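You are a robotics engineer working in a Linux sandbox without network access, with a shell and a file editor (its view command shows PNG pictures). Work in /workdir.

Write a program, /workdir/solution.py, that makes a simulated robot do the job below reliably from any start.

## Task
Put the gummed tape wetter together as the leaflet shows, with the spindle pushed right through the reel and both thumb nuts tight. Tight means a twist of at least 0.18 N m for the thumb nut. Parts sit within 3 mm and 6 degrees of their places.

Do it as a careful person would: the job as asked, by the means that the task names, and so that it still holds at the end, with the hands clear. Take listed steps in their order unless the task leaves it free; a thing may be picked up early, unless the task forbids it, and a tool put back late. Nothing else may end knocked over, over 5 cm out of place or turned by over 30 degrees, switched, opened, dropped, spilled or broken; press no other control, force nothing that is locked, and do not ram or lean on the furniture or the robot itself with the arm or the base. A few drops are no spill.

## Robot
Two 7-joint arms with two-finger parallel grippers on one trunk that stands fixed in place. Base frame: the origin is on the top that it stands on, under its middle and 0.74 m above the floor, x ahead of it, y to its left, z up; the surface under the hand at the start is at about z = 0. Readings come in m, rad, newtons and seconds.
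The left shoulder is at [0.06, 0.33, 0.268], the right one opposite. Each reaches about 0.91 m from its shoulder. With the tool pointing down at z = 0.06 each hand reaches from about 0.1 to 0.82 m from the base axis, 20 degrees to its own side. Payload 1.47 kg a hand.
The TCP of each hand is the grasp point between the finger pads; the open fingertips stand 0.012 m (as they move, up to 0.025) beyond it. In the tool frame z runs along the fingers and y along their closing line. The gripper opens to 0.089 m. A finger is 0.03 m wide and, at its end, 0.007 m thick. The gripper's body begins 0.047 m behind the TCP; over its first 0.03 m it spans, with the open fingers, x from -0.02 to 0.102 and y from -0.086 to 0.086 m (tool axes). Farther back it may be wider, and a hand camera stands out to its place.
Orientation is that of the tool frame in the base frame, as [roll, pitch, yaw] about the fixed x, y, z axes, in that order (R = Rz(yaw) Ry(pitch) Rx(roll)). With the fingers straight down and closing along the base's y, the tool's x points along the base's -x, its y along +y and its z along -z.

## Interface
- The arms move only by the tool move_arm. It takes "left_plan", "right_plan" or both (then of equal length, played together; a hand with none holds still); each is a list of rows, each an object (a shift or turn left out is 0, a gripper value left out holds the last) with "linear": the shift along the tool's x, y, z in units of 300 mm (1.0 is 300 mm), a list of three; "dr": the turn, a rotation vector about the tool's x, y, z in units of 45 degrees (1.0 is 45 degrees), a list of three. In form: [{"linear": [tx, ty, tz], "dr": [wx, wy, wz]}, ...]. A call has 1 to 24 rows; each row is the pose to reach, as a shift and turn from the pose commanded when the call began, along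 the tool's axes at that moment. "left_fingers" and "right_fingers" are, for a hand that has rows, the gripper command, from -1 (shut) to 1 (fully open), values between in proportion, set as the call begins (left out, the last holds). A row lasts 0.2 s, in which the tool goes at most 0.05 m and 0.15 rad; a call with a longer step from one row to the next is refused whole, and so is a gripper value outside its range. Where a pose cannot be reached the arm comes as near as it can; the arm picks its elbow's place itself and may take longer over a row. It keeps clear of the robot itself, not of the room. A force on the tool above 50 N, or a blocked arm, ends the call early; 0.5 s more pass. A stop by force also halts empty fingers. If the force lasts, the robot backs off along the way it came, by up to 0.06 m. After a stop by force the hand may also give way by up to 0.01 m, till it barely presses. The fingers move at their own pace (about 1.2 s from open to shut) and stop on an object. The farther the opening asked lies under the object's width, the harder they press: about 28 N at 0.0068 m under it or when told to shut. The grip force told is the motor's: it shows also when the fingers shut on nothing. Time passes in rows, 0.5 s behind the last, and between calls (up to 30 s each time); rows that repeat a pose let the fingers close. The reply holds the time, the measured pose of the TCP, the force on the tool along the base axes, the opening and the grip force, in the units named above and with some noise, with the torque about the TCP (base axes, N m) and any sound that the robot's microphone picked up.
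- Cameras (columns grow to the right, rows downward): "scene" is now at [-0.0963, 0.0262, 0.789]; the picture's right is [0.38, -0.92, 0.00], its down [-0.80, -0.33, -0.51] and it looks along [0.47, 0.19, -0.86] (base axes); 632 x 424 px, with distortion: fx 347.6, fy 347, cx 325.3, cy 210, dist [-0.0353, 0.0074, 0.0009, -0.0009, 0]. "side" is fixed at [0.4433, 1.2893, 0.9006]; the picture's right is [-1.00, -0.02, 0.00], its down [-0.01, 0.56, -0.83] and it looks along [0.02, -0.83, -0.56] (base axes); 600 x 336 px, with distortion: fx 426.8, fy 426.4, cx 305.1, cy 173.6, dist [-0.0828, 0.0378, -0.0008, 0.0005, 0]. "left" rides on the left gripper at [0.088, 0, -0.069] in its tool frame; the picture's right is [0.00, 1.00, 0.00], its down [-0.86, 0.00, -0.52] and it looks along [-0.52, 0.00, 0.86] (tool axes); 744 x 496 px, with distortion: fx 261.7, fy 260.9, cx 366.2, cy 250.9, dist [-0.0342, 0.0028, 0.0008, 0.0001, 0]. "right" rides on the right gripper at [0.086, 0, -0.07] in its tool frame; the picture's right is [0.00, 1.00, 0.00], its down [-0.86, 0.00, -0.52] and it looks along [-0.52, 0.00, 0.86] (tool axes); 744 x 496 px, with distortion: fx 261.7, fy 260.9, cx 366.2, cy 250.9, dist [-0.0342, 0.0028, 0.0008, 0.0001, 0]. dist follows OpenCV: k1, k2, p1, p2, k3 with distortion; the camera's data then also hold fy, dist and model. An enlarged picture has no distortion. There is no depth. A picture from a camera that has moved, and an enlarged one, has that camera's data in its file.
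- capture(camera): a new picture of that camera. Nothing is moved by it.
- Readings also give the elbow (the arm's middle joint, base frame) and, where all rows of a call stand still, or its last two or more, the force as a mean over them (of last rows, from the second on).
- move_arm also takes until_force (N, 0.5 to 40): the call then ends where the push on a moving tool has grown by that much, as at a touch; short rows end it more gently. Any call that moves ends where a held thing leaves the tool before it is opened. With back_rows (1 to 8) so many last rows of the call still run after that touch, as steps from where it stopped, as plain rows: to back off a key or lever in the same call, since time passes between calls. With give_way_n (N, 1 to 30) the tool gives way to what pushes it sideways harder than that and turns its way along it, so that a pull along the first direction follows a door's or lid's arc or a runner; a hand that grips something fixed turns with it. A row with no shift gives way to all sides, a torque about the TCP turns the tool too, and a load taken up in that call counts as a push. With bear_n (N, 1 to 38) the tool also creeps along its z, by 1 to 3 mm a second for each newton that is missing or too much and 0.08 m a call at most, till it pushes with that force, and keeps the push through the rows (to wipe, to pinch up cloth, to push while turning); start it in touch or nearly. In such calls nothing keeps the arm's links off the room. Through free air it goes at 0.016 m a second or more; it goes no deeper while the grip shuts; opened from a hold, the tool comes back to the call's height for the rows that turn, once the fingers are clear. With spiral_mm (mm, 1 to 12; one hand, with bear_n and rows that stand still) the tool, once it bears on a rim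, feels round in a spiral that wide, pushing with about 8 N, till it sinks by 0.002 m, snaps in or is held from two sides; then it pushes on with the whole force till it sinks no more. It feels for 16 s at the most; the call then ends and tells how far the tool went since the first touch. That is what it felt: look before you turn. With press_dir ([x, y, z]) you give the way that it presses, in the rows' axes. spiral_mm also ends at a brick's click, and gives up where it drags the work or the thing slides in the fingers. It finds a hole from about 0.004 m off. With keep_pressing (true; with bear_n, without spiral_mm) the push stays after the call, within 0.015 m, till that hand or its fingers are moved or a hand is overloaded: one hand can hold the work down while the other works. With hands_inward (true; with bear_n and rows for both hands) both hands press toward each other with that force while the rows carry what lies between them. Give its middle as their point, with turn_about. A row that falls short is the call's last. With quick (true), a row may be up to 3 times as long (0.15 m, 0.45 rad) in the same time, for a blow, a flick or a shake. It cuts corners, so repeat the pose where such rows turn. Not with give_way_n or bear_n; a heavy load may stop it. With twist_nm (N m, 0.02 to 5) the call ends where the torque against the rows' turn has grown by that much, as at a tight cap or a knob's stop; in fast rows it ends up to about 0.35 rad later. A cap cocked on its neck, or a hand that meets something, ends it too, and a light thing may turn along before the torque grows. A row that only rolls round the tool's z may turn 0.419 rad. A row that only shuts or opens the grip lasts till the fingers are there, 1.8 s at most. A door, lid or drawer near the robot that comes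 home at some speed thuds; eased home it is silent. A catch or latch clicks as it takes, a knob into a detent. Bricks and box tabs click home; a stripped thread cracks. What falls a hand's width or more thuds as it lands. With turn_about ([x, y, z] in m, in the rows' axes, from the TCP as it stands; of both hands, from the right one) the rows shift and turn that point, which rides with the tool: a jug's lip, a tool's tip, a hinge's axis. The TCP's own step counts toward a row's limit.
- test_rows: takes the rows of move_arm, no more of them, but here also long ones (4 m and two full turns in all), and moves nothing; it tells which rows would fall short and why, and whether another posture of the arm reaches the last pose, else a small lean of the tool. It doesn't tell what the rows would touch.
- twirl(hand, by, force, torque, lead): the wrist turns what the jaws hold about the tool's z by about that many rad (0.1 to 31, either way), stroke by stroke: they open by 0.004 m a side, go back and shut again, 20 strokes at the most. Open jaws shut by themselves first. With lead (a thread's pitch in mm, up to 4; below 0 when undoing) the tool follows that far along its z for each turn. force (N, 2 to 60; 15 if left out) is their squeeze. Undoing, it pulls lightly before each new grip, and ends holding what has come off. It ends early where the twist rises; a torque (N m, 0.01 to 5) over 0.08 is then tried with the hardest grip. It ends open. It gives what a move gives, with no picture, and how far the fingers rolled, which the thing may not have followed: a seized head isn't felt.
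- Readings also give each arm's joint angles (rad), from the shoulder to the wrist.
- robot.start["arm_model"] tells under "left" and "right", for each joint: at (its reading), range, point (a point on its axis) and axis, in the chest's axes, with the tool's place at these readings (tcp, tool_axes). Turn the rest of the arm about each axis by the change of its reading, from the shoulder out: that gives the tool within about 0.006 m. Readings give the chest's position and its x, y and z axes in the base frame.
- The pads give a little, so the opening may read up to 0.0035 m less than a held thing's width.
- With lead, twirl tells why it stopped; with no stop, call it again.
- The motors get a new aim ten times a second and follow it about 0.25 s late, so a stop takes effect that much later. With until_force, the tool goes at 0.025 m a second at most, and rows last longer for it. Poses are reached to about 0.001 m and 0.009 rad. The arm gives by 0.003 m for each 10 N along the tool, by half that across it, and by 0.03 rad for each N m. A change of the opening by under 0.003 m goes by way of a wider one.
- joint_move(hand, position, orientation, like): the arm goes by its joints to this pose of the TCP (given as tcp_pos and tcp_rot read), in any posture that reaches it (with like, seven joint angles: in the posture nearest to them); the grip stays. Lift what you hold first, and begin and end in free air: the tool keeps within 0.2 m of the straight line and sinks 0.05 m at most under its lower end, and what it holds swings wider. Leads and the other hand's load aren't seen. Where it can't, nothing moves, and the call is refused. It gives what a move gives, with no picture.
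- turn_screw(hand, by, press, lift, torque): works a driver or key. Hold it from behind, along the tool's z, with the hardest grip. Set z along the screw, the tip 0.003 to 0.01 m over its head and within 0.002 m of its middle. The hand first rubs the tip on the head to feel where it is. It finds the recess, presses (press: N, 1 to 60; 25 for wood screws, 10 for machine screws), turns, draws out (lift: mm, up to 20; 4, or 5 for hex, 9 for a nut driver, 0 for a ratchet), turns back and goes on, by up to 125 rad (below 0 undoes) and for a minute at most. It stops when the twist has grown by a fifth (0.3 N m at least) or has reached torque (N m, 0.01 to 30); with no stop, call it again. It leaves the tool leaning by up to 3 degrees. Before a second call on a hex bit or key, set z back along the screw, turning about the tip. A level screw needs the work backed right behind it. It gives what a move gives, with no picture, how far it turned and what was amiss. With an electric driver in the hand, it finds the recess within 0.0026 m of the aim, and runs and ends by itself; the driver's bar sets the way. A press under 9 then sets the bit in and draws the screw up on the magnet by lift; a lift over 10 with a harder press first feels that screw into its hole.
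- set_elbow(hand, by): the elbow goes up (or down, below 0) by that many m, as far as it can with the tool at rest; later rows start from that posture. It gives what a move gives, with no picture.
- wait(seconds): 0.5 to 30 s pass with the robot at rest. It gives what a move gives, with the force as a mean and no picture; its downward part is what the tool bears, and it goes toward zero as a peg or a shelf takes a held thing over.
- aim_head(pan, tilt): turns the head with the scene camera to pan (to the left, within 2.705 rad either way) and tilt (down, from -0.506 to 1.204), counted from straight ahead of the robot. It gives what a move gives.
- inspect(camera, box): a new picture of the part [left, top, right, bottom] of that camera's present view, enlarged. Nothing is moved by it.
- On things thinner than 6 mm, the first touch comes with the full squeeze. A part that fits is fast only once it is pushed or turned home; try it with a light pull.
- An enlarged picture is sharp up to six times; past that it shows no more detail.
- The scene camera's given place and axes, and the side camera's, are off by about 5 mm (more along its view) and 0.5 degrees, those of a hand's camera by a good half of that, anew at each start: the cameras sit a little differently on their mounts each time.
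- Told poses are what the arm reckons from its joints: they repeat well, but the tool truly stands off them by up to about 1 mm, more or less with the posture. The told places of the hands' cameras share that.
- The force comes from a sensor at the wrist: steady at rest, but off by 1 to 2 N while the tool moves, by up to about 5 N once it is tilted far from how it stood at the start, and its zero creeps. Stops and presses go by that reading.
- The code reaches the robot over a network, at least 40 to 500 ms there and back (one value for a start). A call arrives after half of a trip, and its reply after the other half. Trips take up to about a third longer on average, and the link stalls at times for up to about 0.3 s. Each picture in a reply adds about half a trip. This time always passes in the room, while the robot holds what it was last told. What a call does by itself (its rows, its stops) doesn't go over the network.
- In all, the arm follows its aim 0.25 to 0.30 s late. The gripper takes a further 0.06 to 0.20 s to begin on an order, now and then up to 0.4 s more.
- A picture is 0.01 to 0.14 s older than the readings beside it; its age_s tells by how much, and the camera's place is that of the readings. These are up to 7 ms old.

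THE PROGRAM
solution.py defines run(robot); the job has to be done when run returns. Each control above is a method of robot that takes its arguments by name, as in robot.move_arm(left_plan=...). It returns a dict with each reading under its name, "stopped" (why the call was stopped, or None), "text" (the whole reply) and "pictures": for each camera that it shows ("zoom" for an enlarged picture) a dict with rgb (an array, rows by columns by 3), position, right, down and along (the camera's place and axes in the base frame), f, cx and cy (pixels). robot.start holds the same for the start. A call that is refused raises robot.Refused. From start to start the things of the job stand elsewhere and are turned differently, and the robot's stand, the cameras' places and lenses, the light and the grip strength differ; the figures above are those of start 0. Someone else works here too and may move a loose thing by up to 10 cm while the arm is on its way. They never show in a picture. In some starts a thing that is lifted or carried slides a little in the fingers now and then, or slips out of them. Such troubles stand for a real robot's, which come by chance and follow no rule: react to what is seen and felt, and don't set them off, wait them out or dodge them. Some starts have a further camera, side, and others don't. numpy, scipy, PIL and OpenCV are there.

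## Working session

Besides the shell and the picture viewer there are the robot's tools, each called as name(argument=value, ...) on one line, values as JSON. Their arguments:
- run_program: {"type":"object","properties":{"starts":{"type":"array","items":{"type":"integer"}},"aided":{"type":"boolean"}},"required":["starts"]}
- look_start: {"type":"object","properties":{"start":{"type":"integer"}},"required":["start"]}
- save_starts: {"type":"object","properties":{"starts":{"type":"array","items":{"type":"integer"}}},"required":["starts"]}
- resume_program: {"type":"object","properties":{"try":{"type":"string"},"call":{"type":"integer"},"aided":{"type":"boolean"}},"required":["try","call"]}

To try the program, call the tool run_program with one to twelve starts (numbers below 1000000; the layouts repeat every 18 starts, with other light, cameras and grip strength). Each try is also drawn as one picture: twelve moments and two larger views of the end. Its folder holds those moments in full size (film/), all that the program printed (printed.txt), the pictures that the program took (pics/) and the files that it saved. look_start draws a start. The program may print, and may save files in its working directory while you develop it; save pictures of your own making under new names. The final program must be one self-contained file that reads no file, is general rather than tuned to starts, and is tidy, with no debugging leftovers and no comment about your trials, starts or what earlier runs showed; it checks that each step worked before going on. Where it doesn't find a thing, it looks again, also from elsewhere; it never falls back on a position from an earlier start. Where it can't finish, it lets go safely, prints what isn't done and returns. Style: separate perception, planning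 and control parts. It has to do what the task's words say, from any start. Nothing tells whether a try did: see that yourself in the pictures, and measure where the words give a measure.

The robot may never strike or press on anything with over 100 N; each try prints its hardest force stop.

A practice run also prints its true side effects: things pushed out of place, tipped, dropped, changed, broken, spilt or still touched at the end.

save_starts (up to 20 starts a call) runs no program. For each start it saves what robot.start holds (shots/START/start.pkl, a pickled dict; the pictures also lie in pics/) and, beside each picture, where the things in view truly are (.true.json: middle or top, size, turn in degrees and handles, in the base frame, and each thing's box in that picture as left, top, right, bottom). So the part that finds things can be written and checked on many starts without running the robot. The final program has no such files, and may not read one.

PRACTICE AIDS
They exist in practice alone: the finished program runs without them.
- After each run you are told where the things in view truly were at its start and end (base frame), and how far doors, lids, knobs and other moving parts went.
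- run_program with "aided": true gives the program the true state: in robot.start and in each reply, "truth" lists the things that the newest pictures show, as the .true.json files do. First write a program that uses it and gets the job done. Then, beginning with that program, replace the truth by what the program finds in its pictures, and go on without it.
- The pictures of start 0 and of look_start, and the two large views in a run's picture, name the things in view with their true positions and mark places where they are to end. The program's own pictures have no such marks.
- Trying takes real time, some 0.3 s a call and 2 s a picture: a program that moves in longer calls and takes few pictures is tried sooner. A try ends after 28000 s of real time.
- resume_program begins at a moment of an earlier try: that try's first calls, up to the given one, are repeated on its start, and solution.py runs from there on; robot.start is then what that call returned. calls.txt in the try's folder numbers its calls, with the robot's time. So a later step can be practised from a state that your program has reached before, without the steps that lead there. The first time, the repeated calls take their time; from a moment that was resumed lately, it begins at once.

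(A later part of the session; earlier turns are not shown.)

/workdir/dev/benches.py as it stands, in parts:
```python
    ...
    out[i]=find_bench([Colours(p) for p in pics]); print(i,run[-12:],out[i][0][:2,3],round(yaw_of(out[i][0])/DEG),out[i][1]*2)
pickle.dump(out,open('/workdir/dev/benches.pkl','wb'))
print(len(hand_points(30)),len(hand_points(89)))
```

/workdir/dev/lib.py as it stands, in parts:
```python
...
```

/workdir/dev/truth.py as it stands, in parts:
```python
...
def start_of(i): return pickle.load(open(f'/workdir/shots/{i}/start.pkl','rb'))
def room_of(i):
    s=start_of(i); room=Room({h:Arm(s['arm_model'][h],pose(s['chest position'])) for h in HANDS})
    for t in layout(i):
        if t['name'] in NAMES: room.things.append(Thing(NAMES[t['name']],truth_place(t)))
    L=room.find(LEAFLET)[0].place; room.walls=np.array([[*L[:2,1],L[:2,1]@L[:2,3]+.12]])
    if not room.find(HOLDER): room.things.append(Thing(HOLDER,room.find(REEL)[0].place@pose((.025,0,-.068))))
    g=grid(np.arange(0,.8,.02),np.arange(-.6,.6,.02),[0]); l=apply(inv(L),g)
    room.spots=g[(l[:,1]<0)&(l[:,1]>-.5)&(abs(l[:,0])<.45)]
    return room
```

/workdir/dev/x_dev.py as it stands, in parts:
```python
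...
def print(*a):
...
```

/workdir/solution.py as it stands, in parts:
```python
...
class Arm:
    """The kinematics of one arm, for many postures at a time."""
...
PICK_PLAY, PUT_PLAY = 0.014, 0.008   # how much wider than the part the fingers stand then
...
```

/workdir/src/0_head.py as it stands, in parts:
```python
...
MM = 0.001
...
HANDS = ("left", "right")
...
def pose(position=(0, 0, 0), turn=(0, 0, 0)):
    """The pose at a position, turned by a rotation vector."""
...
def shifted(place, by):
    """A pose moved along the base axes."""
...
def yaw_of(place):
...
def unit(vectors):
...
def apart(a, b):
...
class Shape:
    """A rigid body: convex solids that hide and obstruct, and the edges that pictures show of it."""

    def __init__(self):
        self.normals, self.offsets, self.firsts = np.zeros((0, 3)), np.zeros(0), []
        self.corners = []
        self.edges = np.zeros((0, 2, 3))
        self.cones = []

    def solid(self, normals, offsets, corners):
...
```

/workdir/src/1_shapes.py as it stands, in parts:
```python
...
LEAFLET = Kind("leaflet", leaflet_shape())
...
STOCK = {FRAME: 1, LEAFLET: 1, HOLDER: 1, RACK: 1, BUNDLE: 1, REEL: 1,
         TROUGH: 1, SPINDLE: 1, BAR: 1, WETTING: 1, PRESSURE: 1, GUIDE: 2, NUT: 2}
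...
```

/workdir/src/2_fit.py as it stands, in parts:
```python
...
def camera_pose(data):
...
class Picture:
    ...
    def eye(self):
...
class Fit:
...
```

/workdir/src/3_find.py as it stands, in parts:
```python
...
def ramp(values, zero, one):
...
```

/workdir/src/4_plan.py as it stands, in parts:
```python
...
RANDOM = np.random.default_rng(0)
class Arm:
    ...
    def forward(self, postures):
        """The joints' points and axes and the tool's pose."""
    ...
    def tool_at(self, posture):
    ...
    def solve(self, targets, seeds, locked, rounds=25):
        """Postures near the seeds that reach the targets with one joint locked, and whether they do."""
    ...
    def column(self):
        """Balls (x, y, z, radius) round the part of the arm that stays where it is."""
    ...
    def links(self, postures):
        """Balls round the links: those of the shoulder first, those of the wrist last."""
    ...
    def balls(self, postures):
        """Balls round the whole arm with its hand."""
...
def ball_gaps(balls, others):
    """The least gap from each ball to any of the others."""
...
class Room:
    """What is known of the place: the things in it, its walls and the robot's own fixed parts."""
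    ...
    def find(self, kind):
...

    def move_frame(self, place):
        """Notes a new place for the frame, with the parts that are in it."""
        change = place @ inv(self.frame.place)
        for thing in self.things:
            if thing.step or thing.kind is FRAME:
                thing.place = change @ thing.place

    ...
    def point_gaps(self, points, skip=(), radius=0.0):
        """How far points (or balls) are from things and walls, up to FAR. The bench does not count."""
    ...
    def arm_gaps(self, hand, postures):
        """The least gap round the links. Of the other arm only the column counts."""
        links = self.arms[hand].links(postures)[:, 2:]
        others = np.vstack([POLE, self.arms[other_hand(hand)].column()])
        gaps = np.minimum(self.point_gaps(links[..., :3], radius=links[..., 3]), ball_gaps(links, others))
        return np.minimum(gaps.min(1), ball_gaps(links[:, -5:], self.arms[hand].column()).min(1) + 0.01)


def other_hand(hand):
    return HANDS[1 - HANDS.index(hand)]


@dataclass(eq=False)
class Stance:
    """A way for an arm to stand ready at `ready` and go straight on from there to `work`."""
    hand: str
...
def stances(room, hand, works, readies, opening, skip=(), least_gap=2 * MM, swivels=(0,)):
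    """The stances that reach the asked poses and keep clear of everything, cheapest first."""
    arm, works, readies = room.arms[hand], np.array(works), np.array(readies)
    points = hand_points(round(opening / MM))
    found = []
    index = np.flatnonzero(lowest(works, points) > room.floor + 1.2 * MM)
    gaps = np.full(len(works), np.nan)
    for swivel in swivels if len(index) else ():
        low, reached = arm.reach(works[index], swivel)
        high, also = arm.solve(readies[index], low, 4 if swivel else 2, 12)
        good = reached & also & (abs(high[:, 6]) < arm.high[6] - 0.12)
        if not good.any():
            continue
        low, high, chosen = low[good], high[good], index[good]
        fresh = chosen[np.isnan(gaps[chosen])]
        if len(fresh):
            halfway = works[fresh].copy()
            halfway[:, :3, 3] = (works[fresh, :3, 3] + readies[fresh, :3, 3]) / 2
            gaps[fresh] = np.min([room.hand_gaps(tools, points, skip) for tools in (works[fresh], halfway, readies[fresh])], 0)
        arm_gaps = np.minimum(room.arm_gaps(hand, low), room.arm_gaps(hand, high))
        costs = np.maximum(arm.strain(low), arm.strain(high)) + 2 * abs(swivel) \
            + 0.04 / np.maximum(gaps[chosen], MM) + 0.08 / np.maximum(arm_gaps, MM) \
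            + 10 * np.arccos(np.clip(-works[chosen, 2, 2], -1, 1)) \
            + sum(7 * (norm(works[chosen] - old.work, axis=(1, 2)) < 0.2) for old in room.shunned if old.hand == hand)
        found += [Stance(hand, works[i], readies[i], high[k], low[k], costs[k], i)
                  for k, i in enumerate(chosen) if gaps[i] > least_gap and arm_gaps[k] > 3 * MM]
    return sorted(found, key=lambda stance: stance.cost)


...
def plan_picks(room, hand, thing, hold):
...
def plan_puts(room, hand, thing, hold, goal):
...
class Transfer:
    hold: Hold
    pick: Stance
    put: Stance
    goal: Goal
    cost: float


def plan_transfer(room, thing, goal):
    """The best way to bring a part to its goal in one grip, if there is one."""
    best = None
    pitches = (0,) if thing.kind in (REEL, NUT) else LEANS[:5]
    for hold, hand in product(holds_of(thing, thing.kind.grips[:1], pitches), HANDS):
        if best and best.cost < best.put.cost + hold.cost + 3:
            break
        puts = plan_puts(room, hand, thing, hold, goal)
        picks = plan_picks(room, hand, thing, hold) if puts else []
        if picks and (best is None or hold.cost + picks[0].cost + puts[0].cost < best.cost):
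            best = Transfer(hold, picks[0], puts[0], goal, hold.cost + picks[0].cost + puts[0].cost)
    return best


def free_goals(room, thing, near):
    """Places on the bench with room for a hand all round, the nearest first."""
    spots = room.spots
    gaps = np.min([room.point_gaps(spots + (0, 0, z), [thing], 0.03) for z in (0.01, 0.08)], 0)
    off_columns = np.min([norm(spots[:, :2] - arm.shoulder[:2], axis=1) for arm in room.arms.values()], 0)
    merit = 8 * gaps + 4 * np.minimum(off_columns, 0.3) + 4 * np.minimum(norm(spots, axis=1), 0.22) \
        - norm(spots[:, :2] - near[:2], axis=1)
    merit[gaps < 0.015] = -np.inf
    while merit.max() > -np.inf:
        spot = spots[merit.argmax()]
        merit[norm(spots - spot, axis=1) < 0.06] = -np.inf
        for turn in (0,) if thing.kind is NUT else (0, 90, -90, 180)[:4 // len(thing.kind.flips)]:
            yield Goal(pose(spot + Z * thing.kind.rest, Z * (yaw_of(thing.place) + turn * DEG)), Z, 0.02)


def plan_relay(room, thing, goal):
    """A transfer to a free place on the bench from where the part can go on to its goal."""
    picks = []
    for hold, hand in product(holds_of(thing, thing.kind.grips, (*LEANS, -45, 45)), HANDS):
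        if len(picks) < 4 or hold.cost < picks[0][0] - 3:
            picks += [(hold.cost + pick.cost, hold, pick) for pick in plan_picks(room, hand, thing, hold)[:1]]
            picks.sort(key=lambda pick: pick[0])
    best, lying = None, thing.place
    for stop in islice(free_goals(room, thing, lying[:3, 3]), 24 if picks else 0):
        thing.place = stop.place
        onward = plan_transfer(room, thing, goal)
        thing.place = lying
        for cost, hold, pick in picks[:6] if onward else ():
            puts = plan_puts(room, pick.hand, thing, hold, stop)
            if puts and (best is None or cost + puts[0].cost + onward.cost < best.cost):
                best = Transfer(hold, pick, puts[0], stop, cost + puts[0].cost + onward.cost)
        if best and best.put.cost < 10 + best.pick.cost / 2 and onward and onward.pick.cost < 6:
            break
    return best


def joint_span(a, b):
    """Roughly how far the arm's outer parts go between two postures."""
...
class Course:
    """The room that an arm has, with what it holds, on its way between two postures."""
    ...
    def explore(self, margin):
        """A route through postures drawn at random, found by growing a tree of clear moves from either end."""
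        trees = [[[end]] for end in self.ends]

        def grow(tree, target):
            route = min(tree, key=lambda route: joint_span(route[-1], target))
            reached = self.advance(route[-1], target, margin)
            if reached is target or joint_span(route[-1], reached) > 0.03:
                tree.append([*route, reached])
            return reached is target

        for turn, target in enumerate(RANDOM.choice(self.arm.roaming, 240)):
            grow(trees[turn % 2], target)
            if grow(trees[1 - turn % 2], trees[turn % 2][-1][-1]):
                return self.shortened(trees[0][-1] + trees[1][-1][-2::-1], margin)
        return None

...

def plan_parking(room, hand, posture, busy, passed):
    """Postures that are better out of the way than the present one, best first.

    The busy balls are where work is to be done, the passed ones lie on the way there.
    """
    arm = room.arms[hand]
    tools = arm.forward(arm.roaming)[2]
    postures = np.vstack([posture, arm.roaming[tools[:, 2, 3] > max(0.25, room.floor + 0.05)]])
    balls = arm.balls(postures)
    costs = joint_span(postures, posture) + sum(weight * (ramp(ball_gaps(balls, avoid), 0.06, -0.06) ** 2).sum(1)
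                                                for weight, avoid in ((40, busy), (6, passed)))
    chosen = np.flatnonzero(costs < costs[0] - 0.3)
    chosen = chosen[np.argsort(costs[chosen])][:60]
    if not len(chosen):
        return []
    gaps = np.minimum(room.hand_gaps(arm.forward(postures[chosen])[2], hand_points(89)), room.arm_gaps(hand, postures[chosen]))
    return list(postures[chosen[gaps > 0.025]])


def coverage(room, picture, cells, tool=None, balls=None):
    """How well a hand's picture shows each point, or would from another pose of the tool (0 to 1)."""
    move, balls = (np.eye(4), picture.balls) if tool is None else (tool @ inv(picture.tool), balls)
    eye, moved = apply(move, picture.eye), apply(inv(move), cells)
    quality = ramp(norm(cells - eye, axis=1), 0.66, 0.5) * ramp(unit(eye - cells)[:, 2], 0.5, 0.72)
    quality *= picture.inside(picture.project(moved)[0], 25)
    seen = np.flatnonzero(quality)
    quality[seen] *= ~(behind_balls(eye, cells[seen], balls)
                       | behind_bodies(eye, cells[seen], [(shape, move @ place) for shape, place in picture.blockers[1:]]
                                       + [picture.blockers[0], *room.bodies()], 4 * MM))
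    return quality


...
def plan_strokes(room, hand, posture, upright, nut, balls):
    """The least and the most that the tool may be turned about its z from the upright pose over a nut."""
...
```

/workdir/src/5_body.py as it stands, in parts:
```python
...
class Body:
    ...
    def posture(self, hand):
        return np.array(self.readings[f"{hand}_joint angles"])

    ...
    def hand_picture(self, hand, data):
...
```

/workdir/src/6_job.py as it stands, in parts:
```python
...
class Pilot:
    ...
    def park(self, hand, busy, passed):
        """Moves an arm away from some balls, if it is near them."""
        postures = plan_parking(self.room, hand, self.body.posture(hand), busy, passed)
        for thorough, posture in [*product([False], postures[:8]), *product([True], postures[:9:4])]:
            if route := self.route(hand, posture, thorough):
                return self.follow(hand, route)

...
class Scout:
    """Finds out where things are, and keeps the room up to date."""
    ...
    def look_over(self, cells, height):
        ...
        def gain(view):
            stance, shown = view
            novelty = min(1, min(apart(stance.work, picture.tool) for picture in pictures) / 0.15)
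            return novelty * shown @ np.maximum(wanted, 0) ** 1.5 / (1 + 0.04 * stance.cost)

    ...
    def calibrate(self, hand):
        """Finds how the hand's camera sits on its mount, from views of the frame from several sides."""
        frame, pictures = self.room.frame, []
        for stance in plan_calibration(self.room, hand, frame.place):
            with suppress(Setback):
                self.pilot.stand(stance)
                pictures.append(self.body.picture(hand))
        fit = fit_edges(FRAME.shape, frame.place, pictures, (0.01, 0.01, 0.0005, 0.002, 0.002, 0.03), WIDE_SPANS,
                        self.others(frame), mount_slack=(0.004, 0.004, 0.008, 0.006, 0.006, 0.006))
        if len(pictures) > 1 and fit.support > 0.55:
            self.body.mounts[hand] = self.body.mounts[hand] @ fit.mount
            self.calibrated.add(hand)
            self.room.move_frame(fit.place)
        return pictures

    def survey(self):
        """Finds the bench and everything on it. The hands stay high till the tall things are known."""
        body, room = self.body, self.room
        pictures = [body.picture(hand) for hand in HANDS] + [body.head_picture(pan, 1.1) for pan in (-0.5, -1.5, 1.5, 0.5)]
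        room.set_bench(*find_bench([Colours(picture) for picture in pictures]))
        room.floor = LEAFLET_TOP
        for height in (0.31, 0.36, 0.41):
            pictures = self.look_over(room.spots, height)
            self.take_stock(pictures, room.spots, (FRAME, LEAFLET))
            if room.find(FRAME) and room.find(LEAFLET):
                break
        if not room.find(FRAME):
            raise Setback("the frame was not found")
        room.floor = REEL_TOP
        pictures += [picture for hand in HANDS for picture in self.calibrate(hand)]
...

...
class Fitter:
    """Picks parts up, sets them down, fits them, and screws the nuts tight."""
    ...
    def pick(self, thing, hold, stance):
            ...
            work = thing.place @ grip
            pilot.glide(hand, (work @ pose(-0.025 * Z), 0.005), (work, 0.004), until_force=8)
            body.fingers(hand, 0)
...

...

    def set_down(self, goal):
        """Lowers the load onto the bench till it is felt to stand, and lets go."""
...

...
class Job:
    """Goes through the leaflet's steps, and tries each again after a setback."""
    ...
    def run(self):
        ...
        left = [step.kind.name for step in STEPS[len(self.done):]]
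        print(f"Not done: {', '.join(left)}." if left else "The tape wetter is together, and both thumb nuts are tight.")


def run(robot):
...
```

```bash
cd /workdir; cat > dev/dry.py <<'E'
"""kinematic dry run of the whole job with true places: python dry.py layouts..."""
from truth import *
import builtins, traceback
BENCHES=pickle.load(open('/workdir/dev/benches.pkl','rb'))
def bench_of(i):
    if i in BENCHES: return BENCHES[i]
    L=room_of(i).find(LEAFLET)[0].place
    j=min(BENCHES,key=lambda j: abs(yaw_of(room_of(j).find(LEAFLET)[0].place)-yaw_of(L))+apart(room_of(j).find(LEAFLET)[0].place,L))
    return BENCHES[j]
class R:
    class Refused(Exception): pass
STAT={}
import lib
G=lib.__dict__
def prints(*a):
    if str(a[0]).startswith(('Setback','Not done','The tape')) or VERB: builtins.print('   ',*a)
G['print']=prints
class FakeBody(Body):
    def __init__(s,robot):
        s.q={h:np.array(robot.start[h+'_joint angles']) for h in HANDS}; s.w={h:.0888 for h in HANDS}
        s.arms={h:Arm(robot.start['arm_model'][h],pose(robot.start['chest position'])) for h in HANDS}
        s.aims={h:s.tool(h) for h in HANDS}; s.mounts={h:np.eye(4) for h in HANDS}; s.wide={}; s.start=robot.start; s.readings={'stopped':None}
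        s.T0={h:s.tool(h) for h in HANDS}
    def tool(s,h): return s.arms[h].tool_at(s.q[h])
    def posture(s,h): return s.q[h].copy()
    def opening(s,h): return s.w[h]
    def force(s,h): return np.zeros(3)
    def call(s,*a,**k): return None
    def swing(s,h,p,tool=None):
        STAT['swings']+=1; STAT['span']+=joint_span(s.q[h],p)
        load=JOB.pilot.load
        if load and load.hand==h:
            STAT['carry']+=joint_span(s.q[h],p); STAT['high']=max(STAT['high'],s.arms[h].tool_at(p)[2,3])
        if VERB: builtins.print('      swing',h,p.round(2),s.arms[h].tool_at(p)[:3,3])
        s.q[h]=np.array(p); s.aims[h]=s.tool(h)
    def glide(s,h,*legs,**o):
        goal=legs[-1][0]; stop=None
        who=sys._getframe(1).f_code.co_name
        if 'until_force' in o and who in('fit','insert','push_home'): goal=shifted(goal,.005*unit(s.tool(h)[:3,3]-goal[:3,3])); stop='force'
        if 'until_force' in o and who=='set_down': goal=shifted(goal,.02*Z); stop='force'
        q,ok=s.arms[h].solve(goal[None],[s.q[h]],2)
        if not ok[0]: builtins.print('    glide out of reach',who)
        s.q[h]=q[0]; s.aims[h]=goal; return stop
    def settle(s,h,goal,across): return s.glide(h,(goal,.01))
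    def fingers(s,h,o): s.w[h]=o if o>0 else s.w[h]-PICK_PLAY
    def picture(s,h):
        d=dict(s.start['pictures'][h]); c=s.tool(h)@inv(s.T0[h])@camera_pose(d)
        d.update(position=c[:3,3],right=c[:3,0],down=c[:3,1],along=c[:3,2]); STAT['pics']+=1
        return s.hand_picture(h,d)
    def head_picture(s,*a): return s.picture('left')
G['Body']=FakeBody
G['Colours']=lambda p:p
def take_stock(s,pictures,cells,kinds=STOCK):
    for t in TRUE:
        if t.kind in kinds and t not in s.room.things: s.room.things.append(t)
Scout.take_stock=take_stock
G['fit_edges']=lambda shape,guess,pics,*a,**k: Fit(guess,.9 if pics else 0,1,np.eye(4))
Scout.sight=lambda *a:None; Scout.sight_load=lambda *a:None; Scout.sight_seat=lambda *a:True
Room.missing=lambda s:[]
def screw(s,hand,nut):
    body=s.body; up=body.tool(hand); STAT.setdefault('strokes',[]).append(np.round(plan_strokes(s.room,hand,body.posture(hand),up,nut,body.balls(other_hand(hand))),1).tolist())
Fitter.screw_down=screw
_ex=Course.explore
def ex(s,m):
    t=time.time(); r=_ex(s,m); STAT['explore'].append((len(r) if r else 0,round(time.time()-t,1))); return r
Course.explore=ex
VERB='-v' in sys.argv
for i in [int(a) for a in sys.argv[1:] if a.isdigit()]:
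    STAT.clear(); STAT.update(swings=0,span=0,carry=0,high=0,pics=0,explore=[])
    r=R(); r.start=start_of(i); TRUE=room_of(i).things; G['find_bench']=lambda v:bench_of(i)
    t=time.time(); JOB=Job(r)
    try: JOB.run()
    except Exception: traceback.print_exc()
    builtins.print(i,{k:round(float(v),2) if isinstance(v,float) else v for k,v in STAT.items()},'cpu',round(time.time()-t),flush=True)
E
cd dev; export OMP_NUM_THREADS=1 OPENBLAS_NUM_THREADS=1; (timeout 560 python dry.py 1 3 6 7 0 2 4 5 8 > ../tmp/d1.txt 2>&1 &); timeout 560 python dry.py 9 10 11 12 13 14 15 16 17 > ../tmp/d2.txt 2>&1; cat ../tmp/d1.txt ../tmp/d2.txt
```

```text
    Setback: there is no clear route for the left arm.
    Setback: there is no clear route for the left arm.
    Setback: there is no clear route for the left arm.
    Setback: there is no clear route for the left arm.
    The tape wetter is together, and both thumb nuts are tight.
1 {'swings': 84, 'span': 40.97, 'carry': 10.06, 'high': 0.36, 'pics': 25, 'explore': [(4, 0.6), (3, 0.2), (0, 5.6), (0, 5.3), (3, 0.6)], 'strokes': [[-0.1, 2.3], [-0.2, 2.2]]} cpu 94
    The tape wetter is together, and both thumb nuts are tight.
3 {'swings': 77, 'span': 38.38, 'carry': 8.98, 'high': 0.38, 'pics': 23, 'explore': [(4, 1.3), (0, 1.2), (4, 1.6), (4, 1.0)], 'strokes': [[-0.0, 2.4], [-0.0, 2.4]]} cpu 53
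    Setback: there is no clear route for the left arm.
    Setback: the trough cannot be fitted as it is held.
    Setback: the trough has to be found again.
    Setback: there is no clear route for the right arm.
    Setback: there is no clear route for the right arm.
    Setback: there is no clear route for the right arm.
    Setback: there is no clear route for the right arm.
    The tape wetter is together, and both thumb nuts are tight.
6 {'swings': 96, 'span': 44.18, 'carry': 11.54, 'high': 0.31, 'pics': 27, 'explore': [(0, 1.2), (4, 0.3), (4, 0.6), (4, 0.9), (0, 1.2), (0, 1.2), (0, 1.7), (4, 1.1), (3, 0.3), (0, 6.6), (5, 0.9), (3, 2.7), (0, 6.8), (0, 6.7), (0, 6.4), (0, 6.6), (4, 0.7), (4, 2.2)], 'strokes': [[-1.8, 0.6], [-0.0, 2.4]]} cpu 168
    glide out of reach glide
    The tape wetter is together, and both thumb nuts are tight.
7 {'swings': 86, 'span': 34.02, 'carry': 6.65, 'high': 0.25, 'pics': 24, 'explore': [(3, 0.1), (3, 0.1)], 'strokes': [[-0.0, 2.4], [-0.0, 2.4]]} cpu 50
    The tape wetter is together, and both thumb nuts are tight.
0 {'swings': 76, 'span': 25.29, 'carry': 5.9, 'high': 0.25, 'pics': 24, 'explore': [(3, 0.7), (3, 0.1)], 'strokes': [[-0.0, 2.4], [-1.0, 1.4]]} cpu 35
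    Setback: there is no clear route for the left arm.
    Setback: there is no clear route for the left arm.
    Setback: there is no clear route for the left arm.
    Setback: there is no clear route for the left arm.
    Setback: there is no clear route for the left arm.
    Setback: there is no clear route for the left arm.
    Setback: there is no clear route for the left arm.
    Setback: there is no clear route for the left arm.
    Setback: there is no clear route for the left arm.
    Setback: there is no clear route for the left arm.
    Not done: pressure roller, guide roller, guide roller, tear bar, thumb nut, thumb nut.
2 {'swings': 51, 'span': 25.03, 'carry': 3.82, 'high': 0.3, 'pics': 23, 'explore': [(3, 0.7), (3, 0.2), (3, 0.4), (4, 1.3), (0, 9.3), (0, 9.5), (0, 8.9)]} cpu 53
    The tape wetter is together, and both thumb nuts are tight.
4 {'swings': 75, 'span': 33.75, 'carry': 6.48, 'high': 0.25, 'pics': 25, 'explore': [(3, 0.0), (5, 1.1), (4, 1.2)], 'strokes': [[-0.0, 2.4], [-0.0, 2.4]]} cpu 56
    The tape wetter is together, and both thumb nuts are tight.
9 {'swings': 93, 'span': 35.42, 'carry': 7.29, 'high': 0.25, 'pics': 24, 'explore': [(3, 0.2), (4, 0.8)], 'strokes': [[-1.3, 1.1], [-1.4, 1.0]]} cpu 62
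    The tape wetter is together, and both thumb nuts are tight.
10 {'swings': 79, 'span': 29.19, 'carry': 6.36, 'high': 0.25, 'pics': 24, 'explore': [(3, 0.6), (3, 0.1), (4, 1.3)], 'strokes': [[-0.0, 2.4], [-0.0, 2.4]]} cpu 63
    The tape wetter is together, and both thumb nuts are tight.
11 {'swings': 67, 'span': 28.35, 'carry': 6.8, 'high': 0.25, 'pics': 24, 'explore': [(0, 1.1), (3, 0.2)], 'strokes': [[-0.0, 2.4], [-0.0, 2.4]]} cpu 60
    The tape wetter is together, and both thumb nuts are tight.
12 {'swings': 83, 'span': 30.96, 'carry': 6.78, 'high': 0.3, 'pics': 24, 'explore': [(3, 0.1), (3, 0.1)], 'strokes': [[-0.0, 2.4], [-0.0, 2.4]]} cpu 47
    The tape wetter is together, and both thumb nuts are tight.
13 {'swings': 77, 'span': 26.73, 'carry': 5.2, 'high': 0.25, 'pics': 23, 'explore': [(3, 0.1), (3, 0.1)], 'strokes': [[-1.4, 1.0], [-0.0, 2.4]]} cpu 58
    Setback: there is no clear route for the right arm.
    Setback: the wetting roller cannot be fitted as it is held.
    Setback: there is no clear route for the right arm.
    Setback: there is no clear route for the right arm.
    Setback: there is no clear route for the right arm.
    Setback: there is no clear route for the right arm.
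    Setback: there is no clear route for the right arm.
    Setback: there is no clear route for the right arm.
    Setback: there is no clear route for the right arm.
    Setback: there is no clear route for the right arm.
    Not done: wetting roller, pressure roller, guide roller, guide roller, tear bar, thumb nut, thumb nut.
14 {'swings': 39, 'span': 18.34, 'carry': 2.13, 'high': 0.25, 'pics': 24, 'explore': [(0, 9.4), (0, 9.0), (0, 8.9), (0, 9.1), (0, 9.6), (0, 9.6), (0, 9.2), (0, 8.9), (0, 8.7), (0, 8.5), (0, 8.9), (0, 8.9)]} cpu 156
    Setback: there is no clear route for the left arm.
    Setback: there is no clear route for the left arm.
    Setback: there is no clear route for the left arm.
    Setback: there is no clear route for the left arm.
    The tape wetter is together, and both thumb nuts are tight.
15 {'swings': 80, 'span': 34.76, 'carry': 8.29, 'high': 0.27, 'pics': 24, 'explore': [(3, 0.5), (0, 5.1), (4, 1.2)], 'strokes': [[-0.0, 2.4], [-0.0, 2.4]]} cpu 83
```

```bash
cd /workdir/dev; pkill -f dry.py; python - <<'E'
s=open('dry.py').read()
s=s.replace("VERB='-v' in sys.argv","""_pr=G['plan_route']
def pr(c,thorough):
    r=_pr(c,thorough)
    if r is None and thorough:
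        builtins.print('      FAIL',c.hand,'from',c.arm.tool_at(c.ends[0])[:3,3],c.ends[0].round(2),'to',c.arm.tool_at(c.ends[1])[:3,3],c.ends[1].round(2),'gaps',(c.end_gaps/MM).round().tolist(),'other',JOB.body.tool(other_hand(c.hand))[:3,3],JOB.body.q[other_hand(c.hand)].round(2),'w',round(JOB.body.w[c.hand]/MM),flush=True)
        STAT['fails']=STAT.get('fails',0)+1
        if STAT['fails']>int(os.environ.get('FAILS',99)): raise KeyError('enough')
    return r
G['plan_route']=pr
VERB='-v' in sys.argv""").replace("except Exception: traceback.print_exc()","except KeyError: pass\n    except Exception: traceback.print_exc()")
open('dry.py','w').write(s)
E
export OMP_NUM_THREADS=1 OPENBLAS_NUM_THREADS=1 FAILS=3; (timeout 400 python dry.py 1 2 6 > ../tmp/d1.txt 2>&1 &); timeout 400 python dry.py 14 15 3 11 > ../tmp/d2.txt 2>&1; cat ../tmp/d1.txt ../tmp/d2.txt | grep -v Setback | cut -c1-330
```

```text
      FAIL left from [0.394 0.475 0.332] [ 1.2  -1.07 -0.91  2.05 -0.8   1.84  1.74] to [ 0.034 -0.178  0.12 ] [ 0.55  0.63  1.22  2.   -0.7   1.02 -1.58] gaps [[60.0, 60.0, 104.0, 312.0], [34.0, 53.0, -68.0, 100.0]] other [0.292 0.254 0.145] [1.19 0.61 0.   1.42 0.   1.1  0.42] w 64
      FAIL left from [0.394 0.475 0.332] [ 1.2  -1.07 -0.91  2.05 -0.8   1.84  1.74] to [ 0.034 -0.178  0.12 ] [ 0.55  0.63  1.22  2.   -0.7   1.02  1.56] gaps [[60.0, 60.0, 104.0, 312.0], [34.0, 53.0, -68.0, 100.0]] other [0.292 0.254 0.145] [1.19 0.61 0.   1.42 0.   1.1  0.42] w 64
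      FAIL left from [0.394 0.475 0.332] [ 1.2  -1.07 -0.91  2.05 -0.8   1.84  1.74] to [ 0.049 -0.174  0.119] [ 1.54  0.23  0.    2.1   0.2   0.79 -2.29] gaps [[60.0, 60.0, 104.0, 312.0], [34.0, 51.0, -1.0, 93.0]] other [0.292 0.254 0.145] [1.19 0.61 0.   1.42 0.   1.1  0.42] w 64
      FAIL left from [0.394 0.475 0.332] [ 1.2  -1.07 -0.91  2.05 -0.8   1.84  1.74] to [ 0.049 -0.174  0.119] [1.54 0.23 0.   2.1  0.2  0.79 0.85] gaps [[60.0, 60.0, 104.0, 312.0], [34.0, 51.0, -1.0, 93.0]] other [0.292 0.254 0.145] [1.19 0.61 0.   1.42 0.   1.1  0.42] w 64
1 {'swings': 46, 'span': 23.14, 'carry': 2.28, 'high': 0.25, 'pics': 25, 'explore': [(4, 0.6), (3, 0.1), (0, 5.4), (0, 5.2)], 'fails': 4} cpu 37
      FAIL left from [ 0.035 -0.168  0.122] [ 0.5   0.6   1.25  2.04 -0.69  1.01 -0.11] to [0.359 0.014 0.144] [ 0.81 -0.    0.    2.3   0.    0.84  0.04] gaps [[32.0, 60.0, -1.0, 92.0], [24.0, 60.0, -96.0, 115.0]] other [0.359 0.014 0.145] [ 0.85  0.06  0.    2.22 -0.    0.86 -1.52] w 24
      FAIL right from [0.359 0.014 0.145] [ 0.85  0.06  0.    2.22 -0.    0.86 -1.52] to [-0.022  0.144  0.412] [ 1.74  0.05  0.    1.45 -0.    1.64 -0.66] gaps [[37.0, 60.0, 16.0, 122.0], [60.0, 38.0, 57.0, 389.0]] other [ 0.035 -0.168  0.122] [ 0.5   0.6   1.25  2.04 -0.69  1.01 -0.11] w 48
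      FAIL left from [ 0.035 -0.168  0.122] [ 0.5   0.6   1.25  2.04 -0.69  1.01 -0.11] to [0.359 0.014 0.144] [-0.7   0.59  1.62  2.26 -0.7   1.04 -2.57] gaps [[32.0, 60.0, -1.0, 92.0], [24.0, 60.0, -96.0, 115.0]] other [0.359 0.014 0.145] [ 0.85  0.06  0.    2.22 -0.    0.86 -1.52] w 24
      FAIL left from [ 0.035 -0.168  0.122] [ 0.5   0.6   1.25  2.04 -0.69  1.01 -0.11] to [0.362 0.017 0.144] [ 0.72  0.01  0.    2.3   0.28  0.87 -0.23] gaps [[32.0, 60.0, -1.0, 92.0], [24.0, 60.0, -80.0, 115.0]] other [0.359 0.014 0.145] [ 0.85  0.06  0.    2.22 -0.    0.86 -1.52] w 24
2 {'swings': 49, 'span': 24.28, 'carry': 3.83, 'high': 0.3, 'pics': 23, 'explore': [(3, 0.5), (3, 0.1), (3, 0.6), (4, 0.9), (0, 5.3)], 'fails': 4} cpu 23
      FAIL left from [0.214 0.146 0.31 ] [ 0.87 -0.84  0.    2.48 -0.    1.5  -0.79] to [-0.191  0.768  0.489] [-1.47  0.64 -1.51  0.76  0.8   2.16  0.19] gaps [[60.0, 60.0, 227.0, 28.0], [51.0, 41.0, 518.0, 207.0]] other [ 0.495 -0.533  0.31 ] [-0.44  0.    0.    1.8   0.    1.34 -2.36] w 89
      FAIL left from [0.018 0.566 0.31 ] [-1.75 -0.84  0.    2.48 -0.    1.5  -0.  ] to [ 0.184 -0.134  0.31 ] [ 1.31  0.    0.    1.8   0.    1.34 -0.  ] gaps [[48.0, 60.0, 320.0, 28.0], [60.0, 60.0, 64.0, 28.0]] other [ 0.42 -0.33  0.31] [-0.   -0.4   0.    2.2   0.    1.34 -1.57] w 89
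      FAIL left from [0.018 0.566 0.31 ] [-1.75 -0.84  0.    2.48 -0.    1.5  -0.  ] to [ 0.184 -0.134  0.31 ] [1.31 0.   0.   1.8  0.   1.34 0.79] gaps [[48.0, 60.0, 320.0, 28.0], [60.0, 60.0, 59.0, 28.0]] other [ 0.42 -0.33  0.31] [-0.   -0.4   0.    2.2   0.    1.34 -1.57] w 89
      FAIL left from [0.018 0.566 0.31 ] [-1.75 -0.84  0.    2.48 -0.    1.5  -0.  ] to [ 0.346 -0.218  0.21 ] [ 1.09  0.53  0.    1.37  0.    1.24 -2.17] gaps [[48.0, 60.0, 99.0, 168.0], [60.0, 60.0, 60.0, 68.0]] other [ 0.075 -0.062  0.296] [ 1.52 -0.74  0.    2.46  0.    1.41  1.2 ] w 89
6 {'swings': 24, 'span': 12.51, 'carry': 0, 'high': 0, 'pics': 18, 'explore': [(0, 1.2), (4, 0.3), (4, 0.6), (4, 0.9), (0, 1.2), (0, 1.2), (0, 1.7)], 'fails': 4} cpu 12
      FAIL right from [ 0.14  -0.026  0.131] [ 1.22 -0.46  0.    2.82  0.28  0.71  0.3 ] to [-0.224 -0.127  0.096] [ 2.52 -0.17  0.    2.65  0.    0.66 -1.34] gaps [[12.0, 60.0, 125.0, 90.0], [60.0, 60.0, 313.0, 55.0]] other [0.552 0.247 0.258] [ 0.17  0.08  0.    1.86 -0.    1.2  -0.81] w 8
      FAIL right from [ 0.14  -0.026  0.131] [ 1.22 -0.46  0.    2.82  0.28  0.71  0.3 ] to [-0.227 -0.124  0.095] [ 2.5  -0.02  0.    2.45  0.05  0.91 -1.4 ] gaps [[12.0, 60.0, 125.0, 90.0], [60.0, 60.0, 309.0, 55.0]] other [0.552 0.247 0.258] [ 0.17  0.08  0.    1.86 -0.    1.2  -0.81] w 8
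      FAIL right from [ 0.14  -0.026  0.131] [ 1.22 -0.46  0.    2.82  0.28  0.71  0.3 ] to [-0.221 -0.13   0.095] [ 2.53 -0.29  0.    2.84 -0.13  0.39 -1.2 ] gaps [[12.0, 60.0, 125.0, 90.0], [60.0, 60.0, 318.0, 55.0]] other [0.552 0.247 0.258] [ 0.17  0.08  0.    1.86 -0.    1.2  -0.81] w 8
      FAIL right from [ 0.14  -0.026  0.131] [ 1.22 -0.46  0.    2.82  0.28  0.71  0.3 ] to [-0.231 -0.119  0.093] [ 2.46  0.25  0.    2.14  0.09  1.28 -1.45] gaps [[12.0, 60.0, 125.0, 90.0], [60.0, 60.0, 307.0, 55.0]] other [0.552 0.247 0.258] [ 0.17  0.08  0.    1.86 -0.    1.2  -0.81] w 8
14 {'swings': 39, 'span': 18.24, 'carry': 2.13, 'high': 0.25, 'pics': 24, 'explore': [(0, 8.2), (0, 8.3), (0, 8.1), (0, 8.5)], 'fails': 4} cpu 72
      FAIL left from [0.368 0.698 0.31 ] [-0.87  0.    0.    1.8  -0.    1.34  0.79] to [-0.024 -0.143  0.31 ] [ 1.75  0.    0.    1.8  -0.    1.34 -0.  ] gaps [[60.0, 60.0, 448.0, 28.0], [60.0, 16.0, -6.0, 28.0]] other [ 0.424 -0.215  0.427] [ 0.31 -0.27  0.    1.75  0.    1.66 -2.5 ] w 89
      FAIL left from [0.368 0.698 0.31 ] [-0.87  0.    0.    1.8  -0.    1.34  0.79] to [-0.024 -0.143  0.31 ] [ 1.75  0.    0.    1.8  -0.    1.34  0.79] gaps [[60.0, 60.0, 448.0, 28.0], [60.0, 16.0, -12.0, 28.0]] other [ 0.424 -0.215  0.427] [ 0.31 -0.27  0.    1.75  0.    1.66 -2.5 ] w 89
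      FAIL left from [0.367 0.513 0.25 ] [ 0.88 -1.01 -1.01  2.29 -0.8   1.56  0.7 ] to [ 0.054 -0.173  0.12 ] [ 0.48  0.62  1.24  2.02 -0.7   1.02 -2.77] gaps [[60.0, 60.0, 136.0, 230.0], [41.0, 56.0, -13.0, 100.0]] other [0.385 0.193 0.145] [ 1.01  0.57  0.    1.5   0.    1.07 -1.41] w 64
      FAIL left from [0.367 0.513 0.25 ] [ 0.88 -1.01 -1.01  2.29 -0.8   1.56  0.7 ] to [ 0.077 -0.176  0.12 ] [1.46 0.28 0.   2.   0.26 0.92 2.75] gaps [[60.0, 60.0, 136.0, 230.0], [41.0, 56.0, 2.0, 93.0]] other [0.385 0.193 0.145] [ 1.01  0.57  0.    1.5   0.    1.07 -1.41] w 64
15 {'swings': 49, 'span': 21.09, 'carry': 2.78, 'high': 0.25, 'pics': 24, 'explore': [(3, 0.5), (0, 5.2)], 'fails': 4} cpu 33
      FAIL right from [ 0.369 -0.698  0.31 ] [-0.87  0.    0.    1.8   0.    1.34  0.79] to [-0.023  0.143  0.31 ] [1.75 0.   0.   1.8  0.   1.34 0.  ] gaps [[60.0, 60.0, 318.0, 28.0], [60.0, 16.0, -45.0, 28.0]] other [0.068 0.158 0.41 ] [ 1.52 -0.95  0.    2.22  0.    1.87  1.03] w 89
      FAIL right from [ 0.369 -0.698  0.31 ] [-0.87  0.    0.    1.8   0.    1.34  0.79] to [-0.023  0.143  0.31 ] [1.75 0.   0.   1.8  0.   1.34 2.36] gaps [[60.0, 60.0, 318.0, 28.0], [41.0, 16.0, -54.0, 28.0]] other [0.068 0.158 0.41 ] [ 1.52 -0.95  0.    2.22  0.    1.87  1.03] w 89
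      FAIL right from [ 0.369 -0.698  0.31 ] [-0.87  0.    0.    1.8   0.    1.34  0.79] to [-0.023  0.143  0.31 ] [ 1.75  0.    0.    1.8   0.    1.34 -0.79] gaps [[60.0, 60.0, 318.0, 28.0], [41.0, 16.0, -54.0, 28.0]] other [0.068 0.158 0.41 ] [ 1.52 -0.95  0.    2.22  0.    1.87  1.03] w 89
      FAIL right from [ 0.369 -0.698  0.31 ] [-0.87  0.    0.    1.8   0.    1.34  0.79] to [-0.023  0.143  0.31 ] [1.75 0.   0.   1.8  0.   1.34 0.79] gaps [[60.0, 60.0, 318.0, 28.0], [60.0, 16.0, -55.0, 28.0]] other [0.068 0.158 0.41 ] [ 1.52 -0.95  0.    2.22  0.    1.87  1.03] w 89
3 {'swings': 7, 'span': 4.54, 'carry': 0, 'high': 0, 'pics': 13, 'explore': [], 'fails': 4} cpu 2
      FAIL left from [0.217 0.227 0.334] [ 0.58 -1.01  0.    2.48 -0.    1.68 -0.47] to [-0.183  0.767  0.451] [-2.08  0.19  0.    1.15 -0.    1.8  -0.49] gaps [[60.0, 60.0, 326.0, 52.0], [60.0, 60.0, 538.0, 169.0]] other [ 0.369 -0.698  0.31 ] [-0.87  0.    0.    1.8  -0.    1.34  0.79] w 89
    The tape wetter is together, and both thumb nuts are tight.
11 {'swings': 66, 'span': 27.75, 'carry': 6.8, 'high': 0.25, 'pics': 24, 'explore': [(0, 1.1), (3, 0.1)], 'fails': 1, 'strokes': [[-0.0, 2.4], [-0.0, 2.4]]} cpu 54
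```

```bash
cd /workdir; python - <<'E'
p='src/4_plan.py'; s=open(p).read()
a=s.index("def plan_parking("); b=s.index("def coverage(")
s=s[:a]+'''def plan_parking(room, hand, posture, busy, passed):
    """Postures that are better out of the way than the present one, best first.

    The busy balls are where work is to be done, the passed ones lie on the way there.
    """
    arm = room.arms[hand]
    postures = np.vstack([posture, room.roomy(hand, max(0.25, room.floor + 0.05), 0.025)])
    balls = arm.balls(postures)
    crowding = sum(weight * (ramp(ball_gaps(balls, avoid), 0.06, -0.06) ** 2).sum(1)
                   for weight, avoid in ((40, busy), (6, passed)))
    across = np.maximum(0, 0.15 - balls[:, -4, 1] * np.sign(arm.shoulder[1]))
    costs = crowding + joint_span(postures, posture) + 4 * across * (crowding[0] > 0.3)
    return [postures[index] for index in np.argsort(costs)[:12] if costs[index] < costs[0] - 0.3]


'''+s[b:]
s=s.replace('''        return np.minimum(gaps.min(1), ball_gaps(links[:, -5:], self.arms[hand].column()).min(1) + 0.01)
''','''        return np.minimum(gaps.min(1), ball_gaps(links[:, -5:], self.arms[hand].column()).min(1) + 0.01)

    def roomy(self, hand, height, gap):
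        """Those of the arm's roaming postures that have the tool over a height and a gap all round."""
        postures = self.arms[hand].roaming
        tools = self.arms[hand].forward(postures)[2]
        hands = self.arms[hand].balls(postures)[:, -4:]
        gaps = np.minimum(self.point_gaps(hands[..., :3], radius=hands[..., 3]), ball_gaps(hands, self.fixed)).min(1)
        return postures[(tools[:, 2, 3] > height) & (gaps + 0.015 > gap) & (self.arm_gaps(hand, postures) > gap)]
''')
s=s.replace("for turn, target in enumerate(RANDOM.choice(self.arm.roaming, 240)):","for turn, target in enumerate(RANDOM.choice(self.room.roomy(self.hand, self.room.floor + 0.04, margin), 400)):")
s=s.replace('''        picks = plan_picks(room, hand, thing, hold) if puts else []
        if picks and (best is None or hold.cost + picks[0].cost + puts[0].cost < best.cost):
            best = Transfer(hold, picks[0], puts[0], goal, hold.cost + picks[0].cost + puts[0].cost)
    return best
''','''        picks = plan_picks(room, hand, thing, hold) if puts else []
        best = cheapest([best, *(Transfer(hold, pick, put, goal) for pick, put in product(picks[:8], puts[:8]))])
    return best
''')
s=s.replace('''    goal: Goal
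    cost: float


def plan_transfer''','''    goal: Goal
    onward: float = 0.0          # the cost of what is left to do after it

    @property
    def cost(self):
        carry = joint_span(self.pick.posture, self.put.posture)
        return self.hold.cost + self.pick.cost + self.put.cost + 3 * carry + self.onward


def cheapest(options):
    return min(filter(None, options), key=lambda option: option.cost, default=None)


def plan_transfer''')
s=s.replace("if best and best.cost < best.put.cost + hold.cost + 3:","if best and best.hold.cost + best.pick.cost < hold.cost + 3:")
s=s.replace('''        for cost, hold, pick in picks[:6] if onward else ():
            puts = plan_puts(room, pick.hand, thing, hold, stop)
            if puts and (best is None or cost + puts[0].cost + onward.cost < best.cost):
                best = Transfer(hold, pick, puts[0], stop, cost + puts[0].cost + onward.cost)
''','''        for _, hold, pick in picks[:6] if onward else ():
            puts = plan_puts(room, pick.hand, thing, hold, stop)
            best = cheapest([best, *(Transfer(hold, pick, put, stop, onward.cost) for put in puts[:8])])
''')
s=s.replace("    merit[gaps < 0.015] = -np.inf\n","    merit[(gaps < 0.015) | (spots[:, 0] < 0.05)] = -np.inf\n")
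s=s.replace('''            + sum(7 * (norm(works[chosen] - old.work, axis=(1, 2)) < 0.2) for old in room.shunned if old.hand == hand)
''','''            + room.mistrust(hand, works[chosen])
''')
s=s.replace('''    def move_frame(self, place):''','''    def mistrust(self, hand, tools):
        """A cost for poses of the tool that are like those that have not worked out, or near them."""
        changes = [tools - stance.work for stance in self.shunned if stance.hand == hand]
        return sum(5 * (norm(change, axis=(1, 2)) < 0.2) + 3 * (norm(change[:, :3, 3], axis=1) < 0.05) for change in changes)

    def move_frame(self, place):''')
open(p,'w').write(s)
p='src/6_job.py'; s=open(p).read()
s=s.replace('''            return novelty * shown @ np.maximum(wanted, 0) ** 1.5 / (1 + 0.04 * stance.cost)''','''            effort = 0.04 * stance.cost + 0.3 * joint_span(stance.posture, self.body.posture(stance.hand))
            return novelty * shown @ np.maximum(wanted, 0) ** 1.5 / (0.85 + effort)''')
s=s.replace("*product([True], postures[:9:4])]","*product([True], postures[::4])]")
open(p,'w').write(s)
E
cd dev; export OMP_NUM_THREADS=1 OPENBLAS_NUM_THREADS=1 FAILS=9; (timeout 560 python dry.py 1 2 6 16 17 8 5 > ../tmp/d1.txt 2>&1 &); timeout 560 python dry.py 14 15 3 11 9 4 > ../tmp/d2.txt 2>&1; cat ../tmp/d1.txt ../tmp/d2.txt | cut -c1-330
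```

```text
    The tape wetter is together, and both thumb nuts are tight.
1 {'swings': 82, 'span': 37.17, 'carry': 9.05, 'high': 0.36, 'pics': 25, 'explore': [(3, 0.1), (3, 0.2), (3, 0.3)], 'strokes': [[-0.1, 2.3], [-0.2, 2.2]]} cpu 56
      FAIL right from [ 0.474 -0.018  0.445] [-0.16  0.7   1.63  1.02 -0.8   2.02 -1.27] to [ 0.387 -0.226  0.49 ] [ 0.31 -0.31  0.    1.59 -0.    1.86 -1.81] gaps [[60.0, 27.0, 55.0, 163.0], [40.0, 53.0, -9.0, 208.0]] other [-0.024 -0.143  0.31 ] [1.75 0.   0.   1.8  0.   1.34 0.  ] w 89
      FAIL right from [ 0.474 -0.018  0.445] [-0.16  0.7   1.63  1.02 -0.8   2.02 -1.27] to [ 0.306 -0.219  0.493] [ 0.42 -0.52  0.    1.74 -0.    1.92  0.36] gaps [[60.0, 27.0, 55.0, 163.0], [60.0, 37.0, -4.0, 211.0]] other [-0.024 -0.143  0.31 ] [1.75 0.   0.   1.8  0.   1.34 0.  ] w 89
      FAIL right from [ 0.474 -0.018  0.445] [-0.16  0.7   1.63  1.02 -0.8   2.02 -1.27] to [ 0.317 -0.287  0.5  ] [ 0.16 -0.53  0.    1.72 -0.    1.95 -1.38] gaps [[60.0, 27.0, 55.0, 163.0], [32.0, 37.0, -23.0, 218.0]] other [-0.024 -0.143  0.31 ] [1.75 0.   0.   1.8  0.   1.34 0.  ] w 89
    The tape wetter is together, and both thumb nuts are tight.
2 {'swings': 84, 'span': 33.44, 'carry': 9.46, 'high': 0.47, 'pics': 23, 'explore': [(3, 0.5), (3, 0.2), (4, 1.1), (4, 0.7), (3, 0.7)], 'fails': 3, 'strokes': [[-0.0, 2.4], [-0.0, 2.4]]} cpu 49
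    The tape wetter is together, and both thumb nuts are tight.
6 {'swings': 82, 'span': 32.4, 'carry': 8.59, 'high': 0.3, 'pics': 24, 'explore': [(4, 4.5), (5, 4.3), (3, 0.4)], 'strokes': [[-1.8, 0.6], [-0.0, 2.4]]} cpu 112
    The tape wetter is together, and both thumb nuts are tight.
16 {'swings': 73, 'span': 30.34, 'carry': 5.55, 'high': 0.25, 'pics': 24, 'explore': [(3, 0.1), (4, 0.4), (4, 1.2)], 'strokes': [[-0.0, 2.4], [-0.0, 2.4]]} cpu 55
    The tape wetter is together, and both thumb nuts are tight.
17 {'swings': 69, 'span': 29.14, 'carry': 7.31, 'high': 0.25, 'pics': 25, 'explore': [], 'strokes': [[-0.0, 2.4], [-0.0, 2.4]]} cpu 42
      FAIL right from [ 0.413 -0.097  0.468] [ 2.56 -0.81 -1.02  1.36 -0.8   2.12 -0.14] to [ 0.445 -0.232  0.444] [ 0.25 -0.2   0.    1.63  0.    1.71 -2.55] gaps [[60.0, 26.0, 128.0, 186.0], [52.0, 60.0, -4.0, 162.0]] other [-0.023 -0.143  0.31 ] [ 1.75  0.    0.    1.8  -0.    1.34 -0.  ] w 89
      FAIL right from [ 0.413 -0.097  0.468] [ 2.56 -0.81 -1.02  1.36 -0.8   2.12 -0.14] to [ 0.312 -0.24   0.486] [ 0.34 -0.54  0.    1.77  0.    1.91 -0.31] gaps [[60.0, 26.0, 128.0, 186.0], [60.0, 60.0, -10.0, 204.0]] other [-0.023 -0.143  0.31 ] [ 1.75  0.    0.    1.8  -0.    1.34 -0.  ] w 89
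      FAIL right from [ 0.413 -0.097  0.468] [ 2.56 -0.81 -1.02  1.36 -0.8   2.12 -0.14] to [ 0.243 -0.299  0.461] [ 0.17 -0.82  0.    2.    0.    1.96  1.92] gaps [[60.0, 26.0, 128.0, 186.0], [60.0, 26.0, -15.0, 179.0]] other [-0.023 -0.143  0.31 ] [ 1.75  0.    0.    1.8  -0.    1.34 -0.  ] w 89
    The tape wetter is together, and both thumb nuts are tight.
14 {'swings': 85, 'span': 33.4, 'carry': 10.15, 'high': 0.25, 'pics': 23, 'explore': [(0, 1.8), (3, 0.2)], 'fails': 3, 'strokes': [[-0.3, 2.1], [-0.4, 2.0]]} cpu 65
    The tape wetter is together, and both thumb nuts are tight.
15 {'swings': 77, 'span': 31.57, 'carry': 8.06, 'high': 0.43, 'pics': 24, 'explore': [(4, 0.2), (3, 0.2), (3, 0.7)], 'strokes': [[-0.0, 2.4], [-0.0, 2.4]]} cpu 49
    The tape wetter is together, and both thumb nuts are tight.
3 {'swings': 74, 'span': 36.1, 'carry': 6.89, 'high': 0.25, 'pics': 24, 'explore': [(4, 0.3), (4, 0.6), (4, 0.5)], 'strokes': [[-0.0, 2.4], [-0.0, 2.4]]} cpu 49
    The tape wetter is together, and both thumb nuts are tight.
11 {'swings': 64, 'span': 28.25, 'carry': 6.73, 'high': 0.25, 'pics': 23, 'explore': [(4, 0.3), (5, 0.9)], 'strokes': [[-0.0, 2.4], [-0.0, 2.4]]} cpu 59
    The tape wetter is together, and both thumb nuts are tight.
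9 {'swings': 85, 'span': 34.34, 'carry': 9.35, 'high': 0.25, 'pics': 24, 'explore': [(3, 0.2), (3, 0.5)], 'strokes': [[-1.3, 1.1], [-1.4, 1.0]]} cpu 61
    The tape wetter is together, and both thumb nuts are tight.
4 {'swings': 69, 'span': 27.61, 'carry': 6.63, 'high': 0.25, 'pics': 24, 'explore': [(3, 0.1), (4, 0.2), (4, 1.0)], 'strokes': [[-0.0, 2.4], [-0.0, 2.4]]} cpu 60
```

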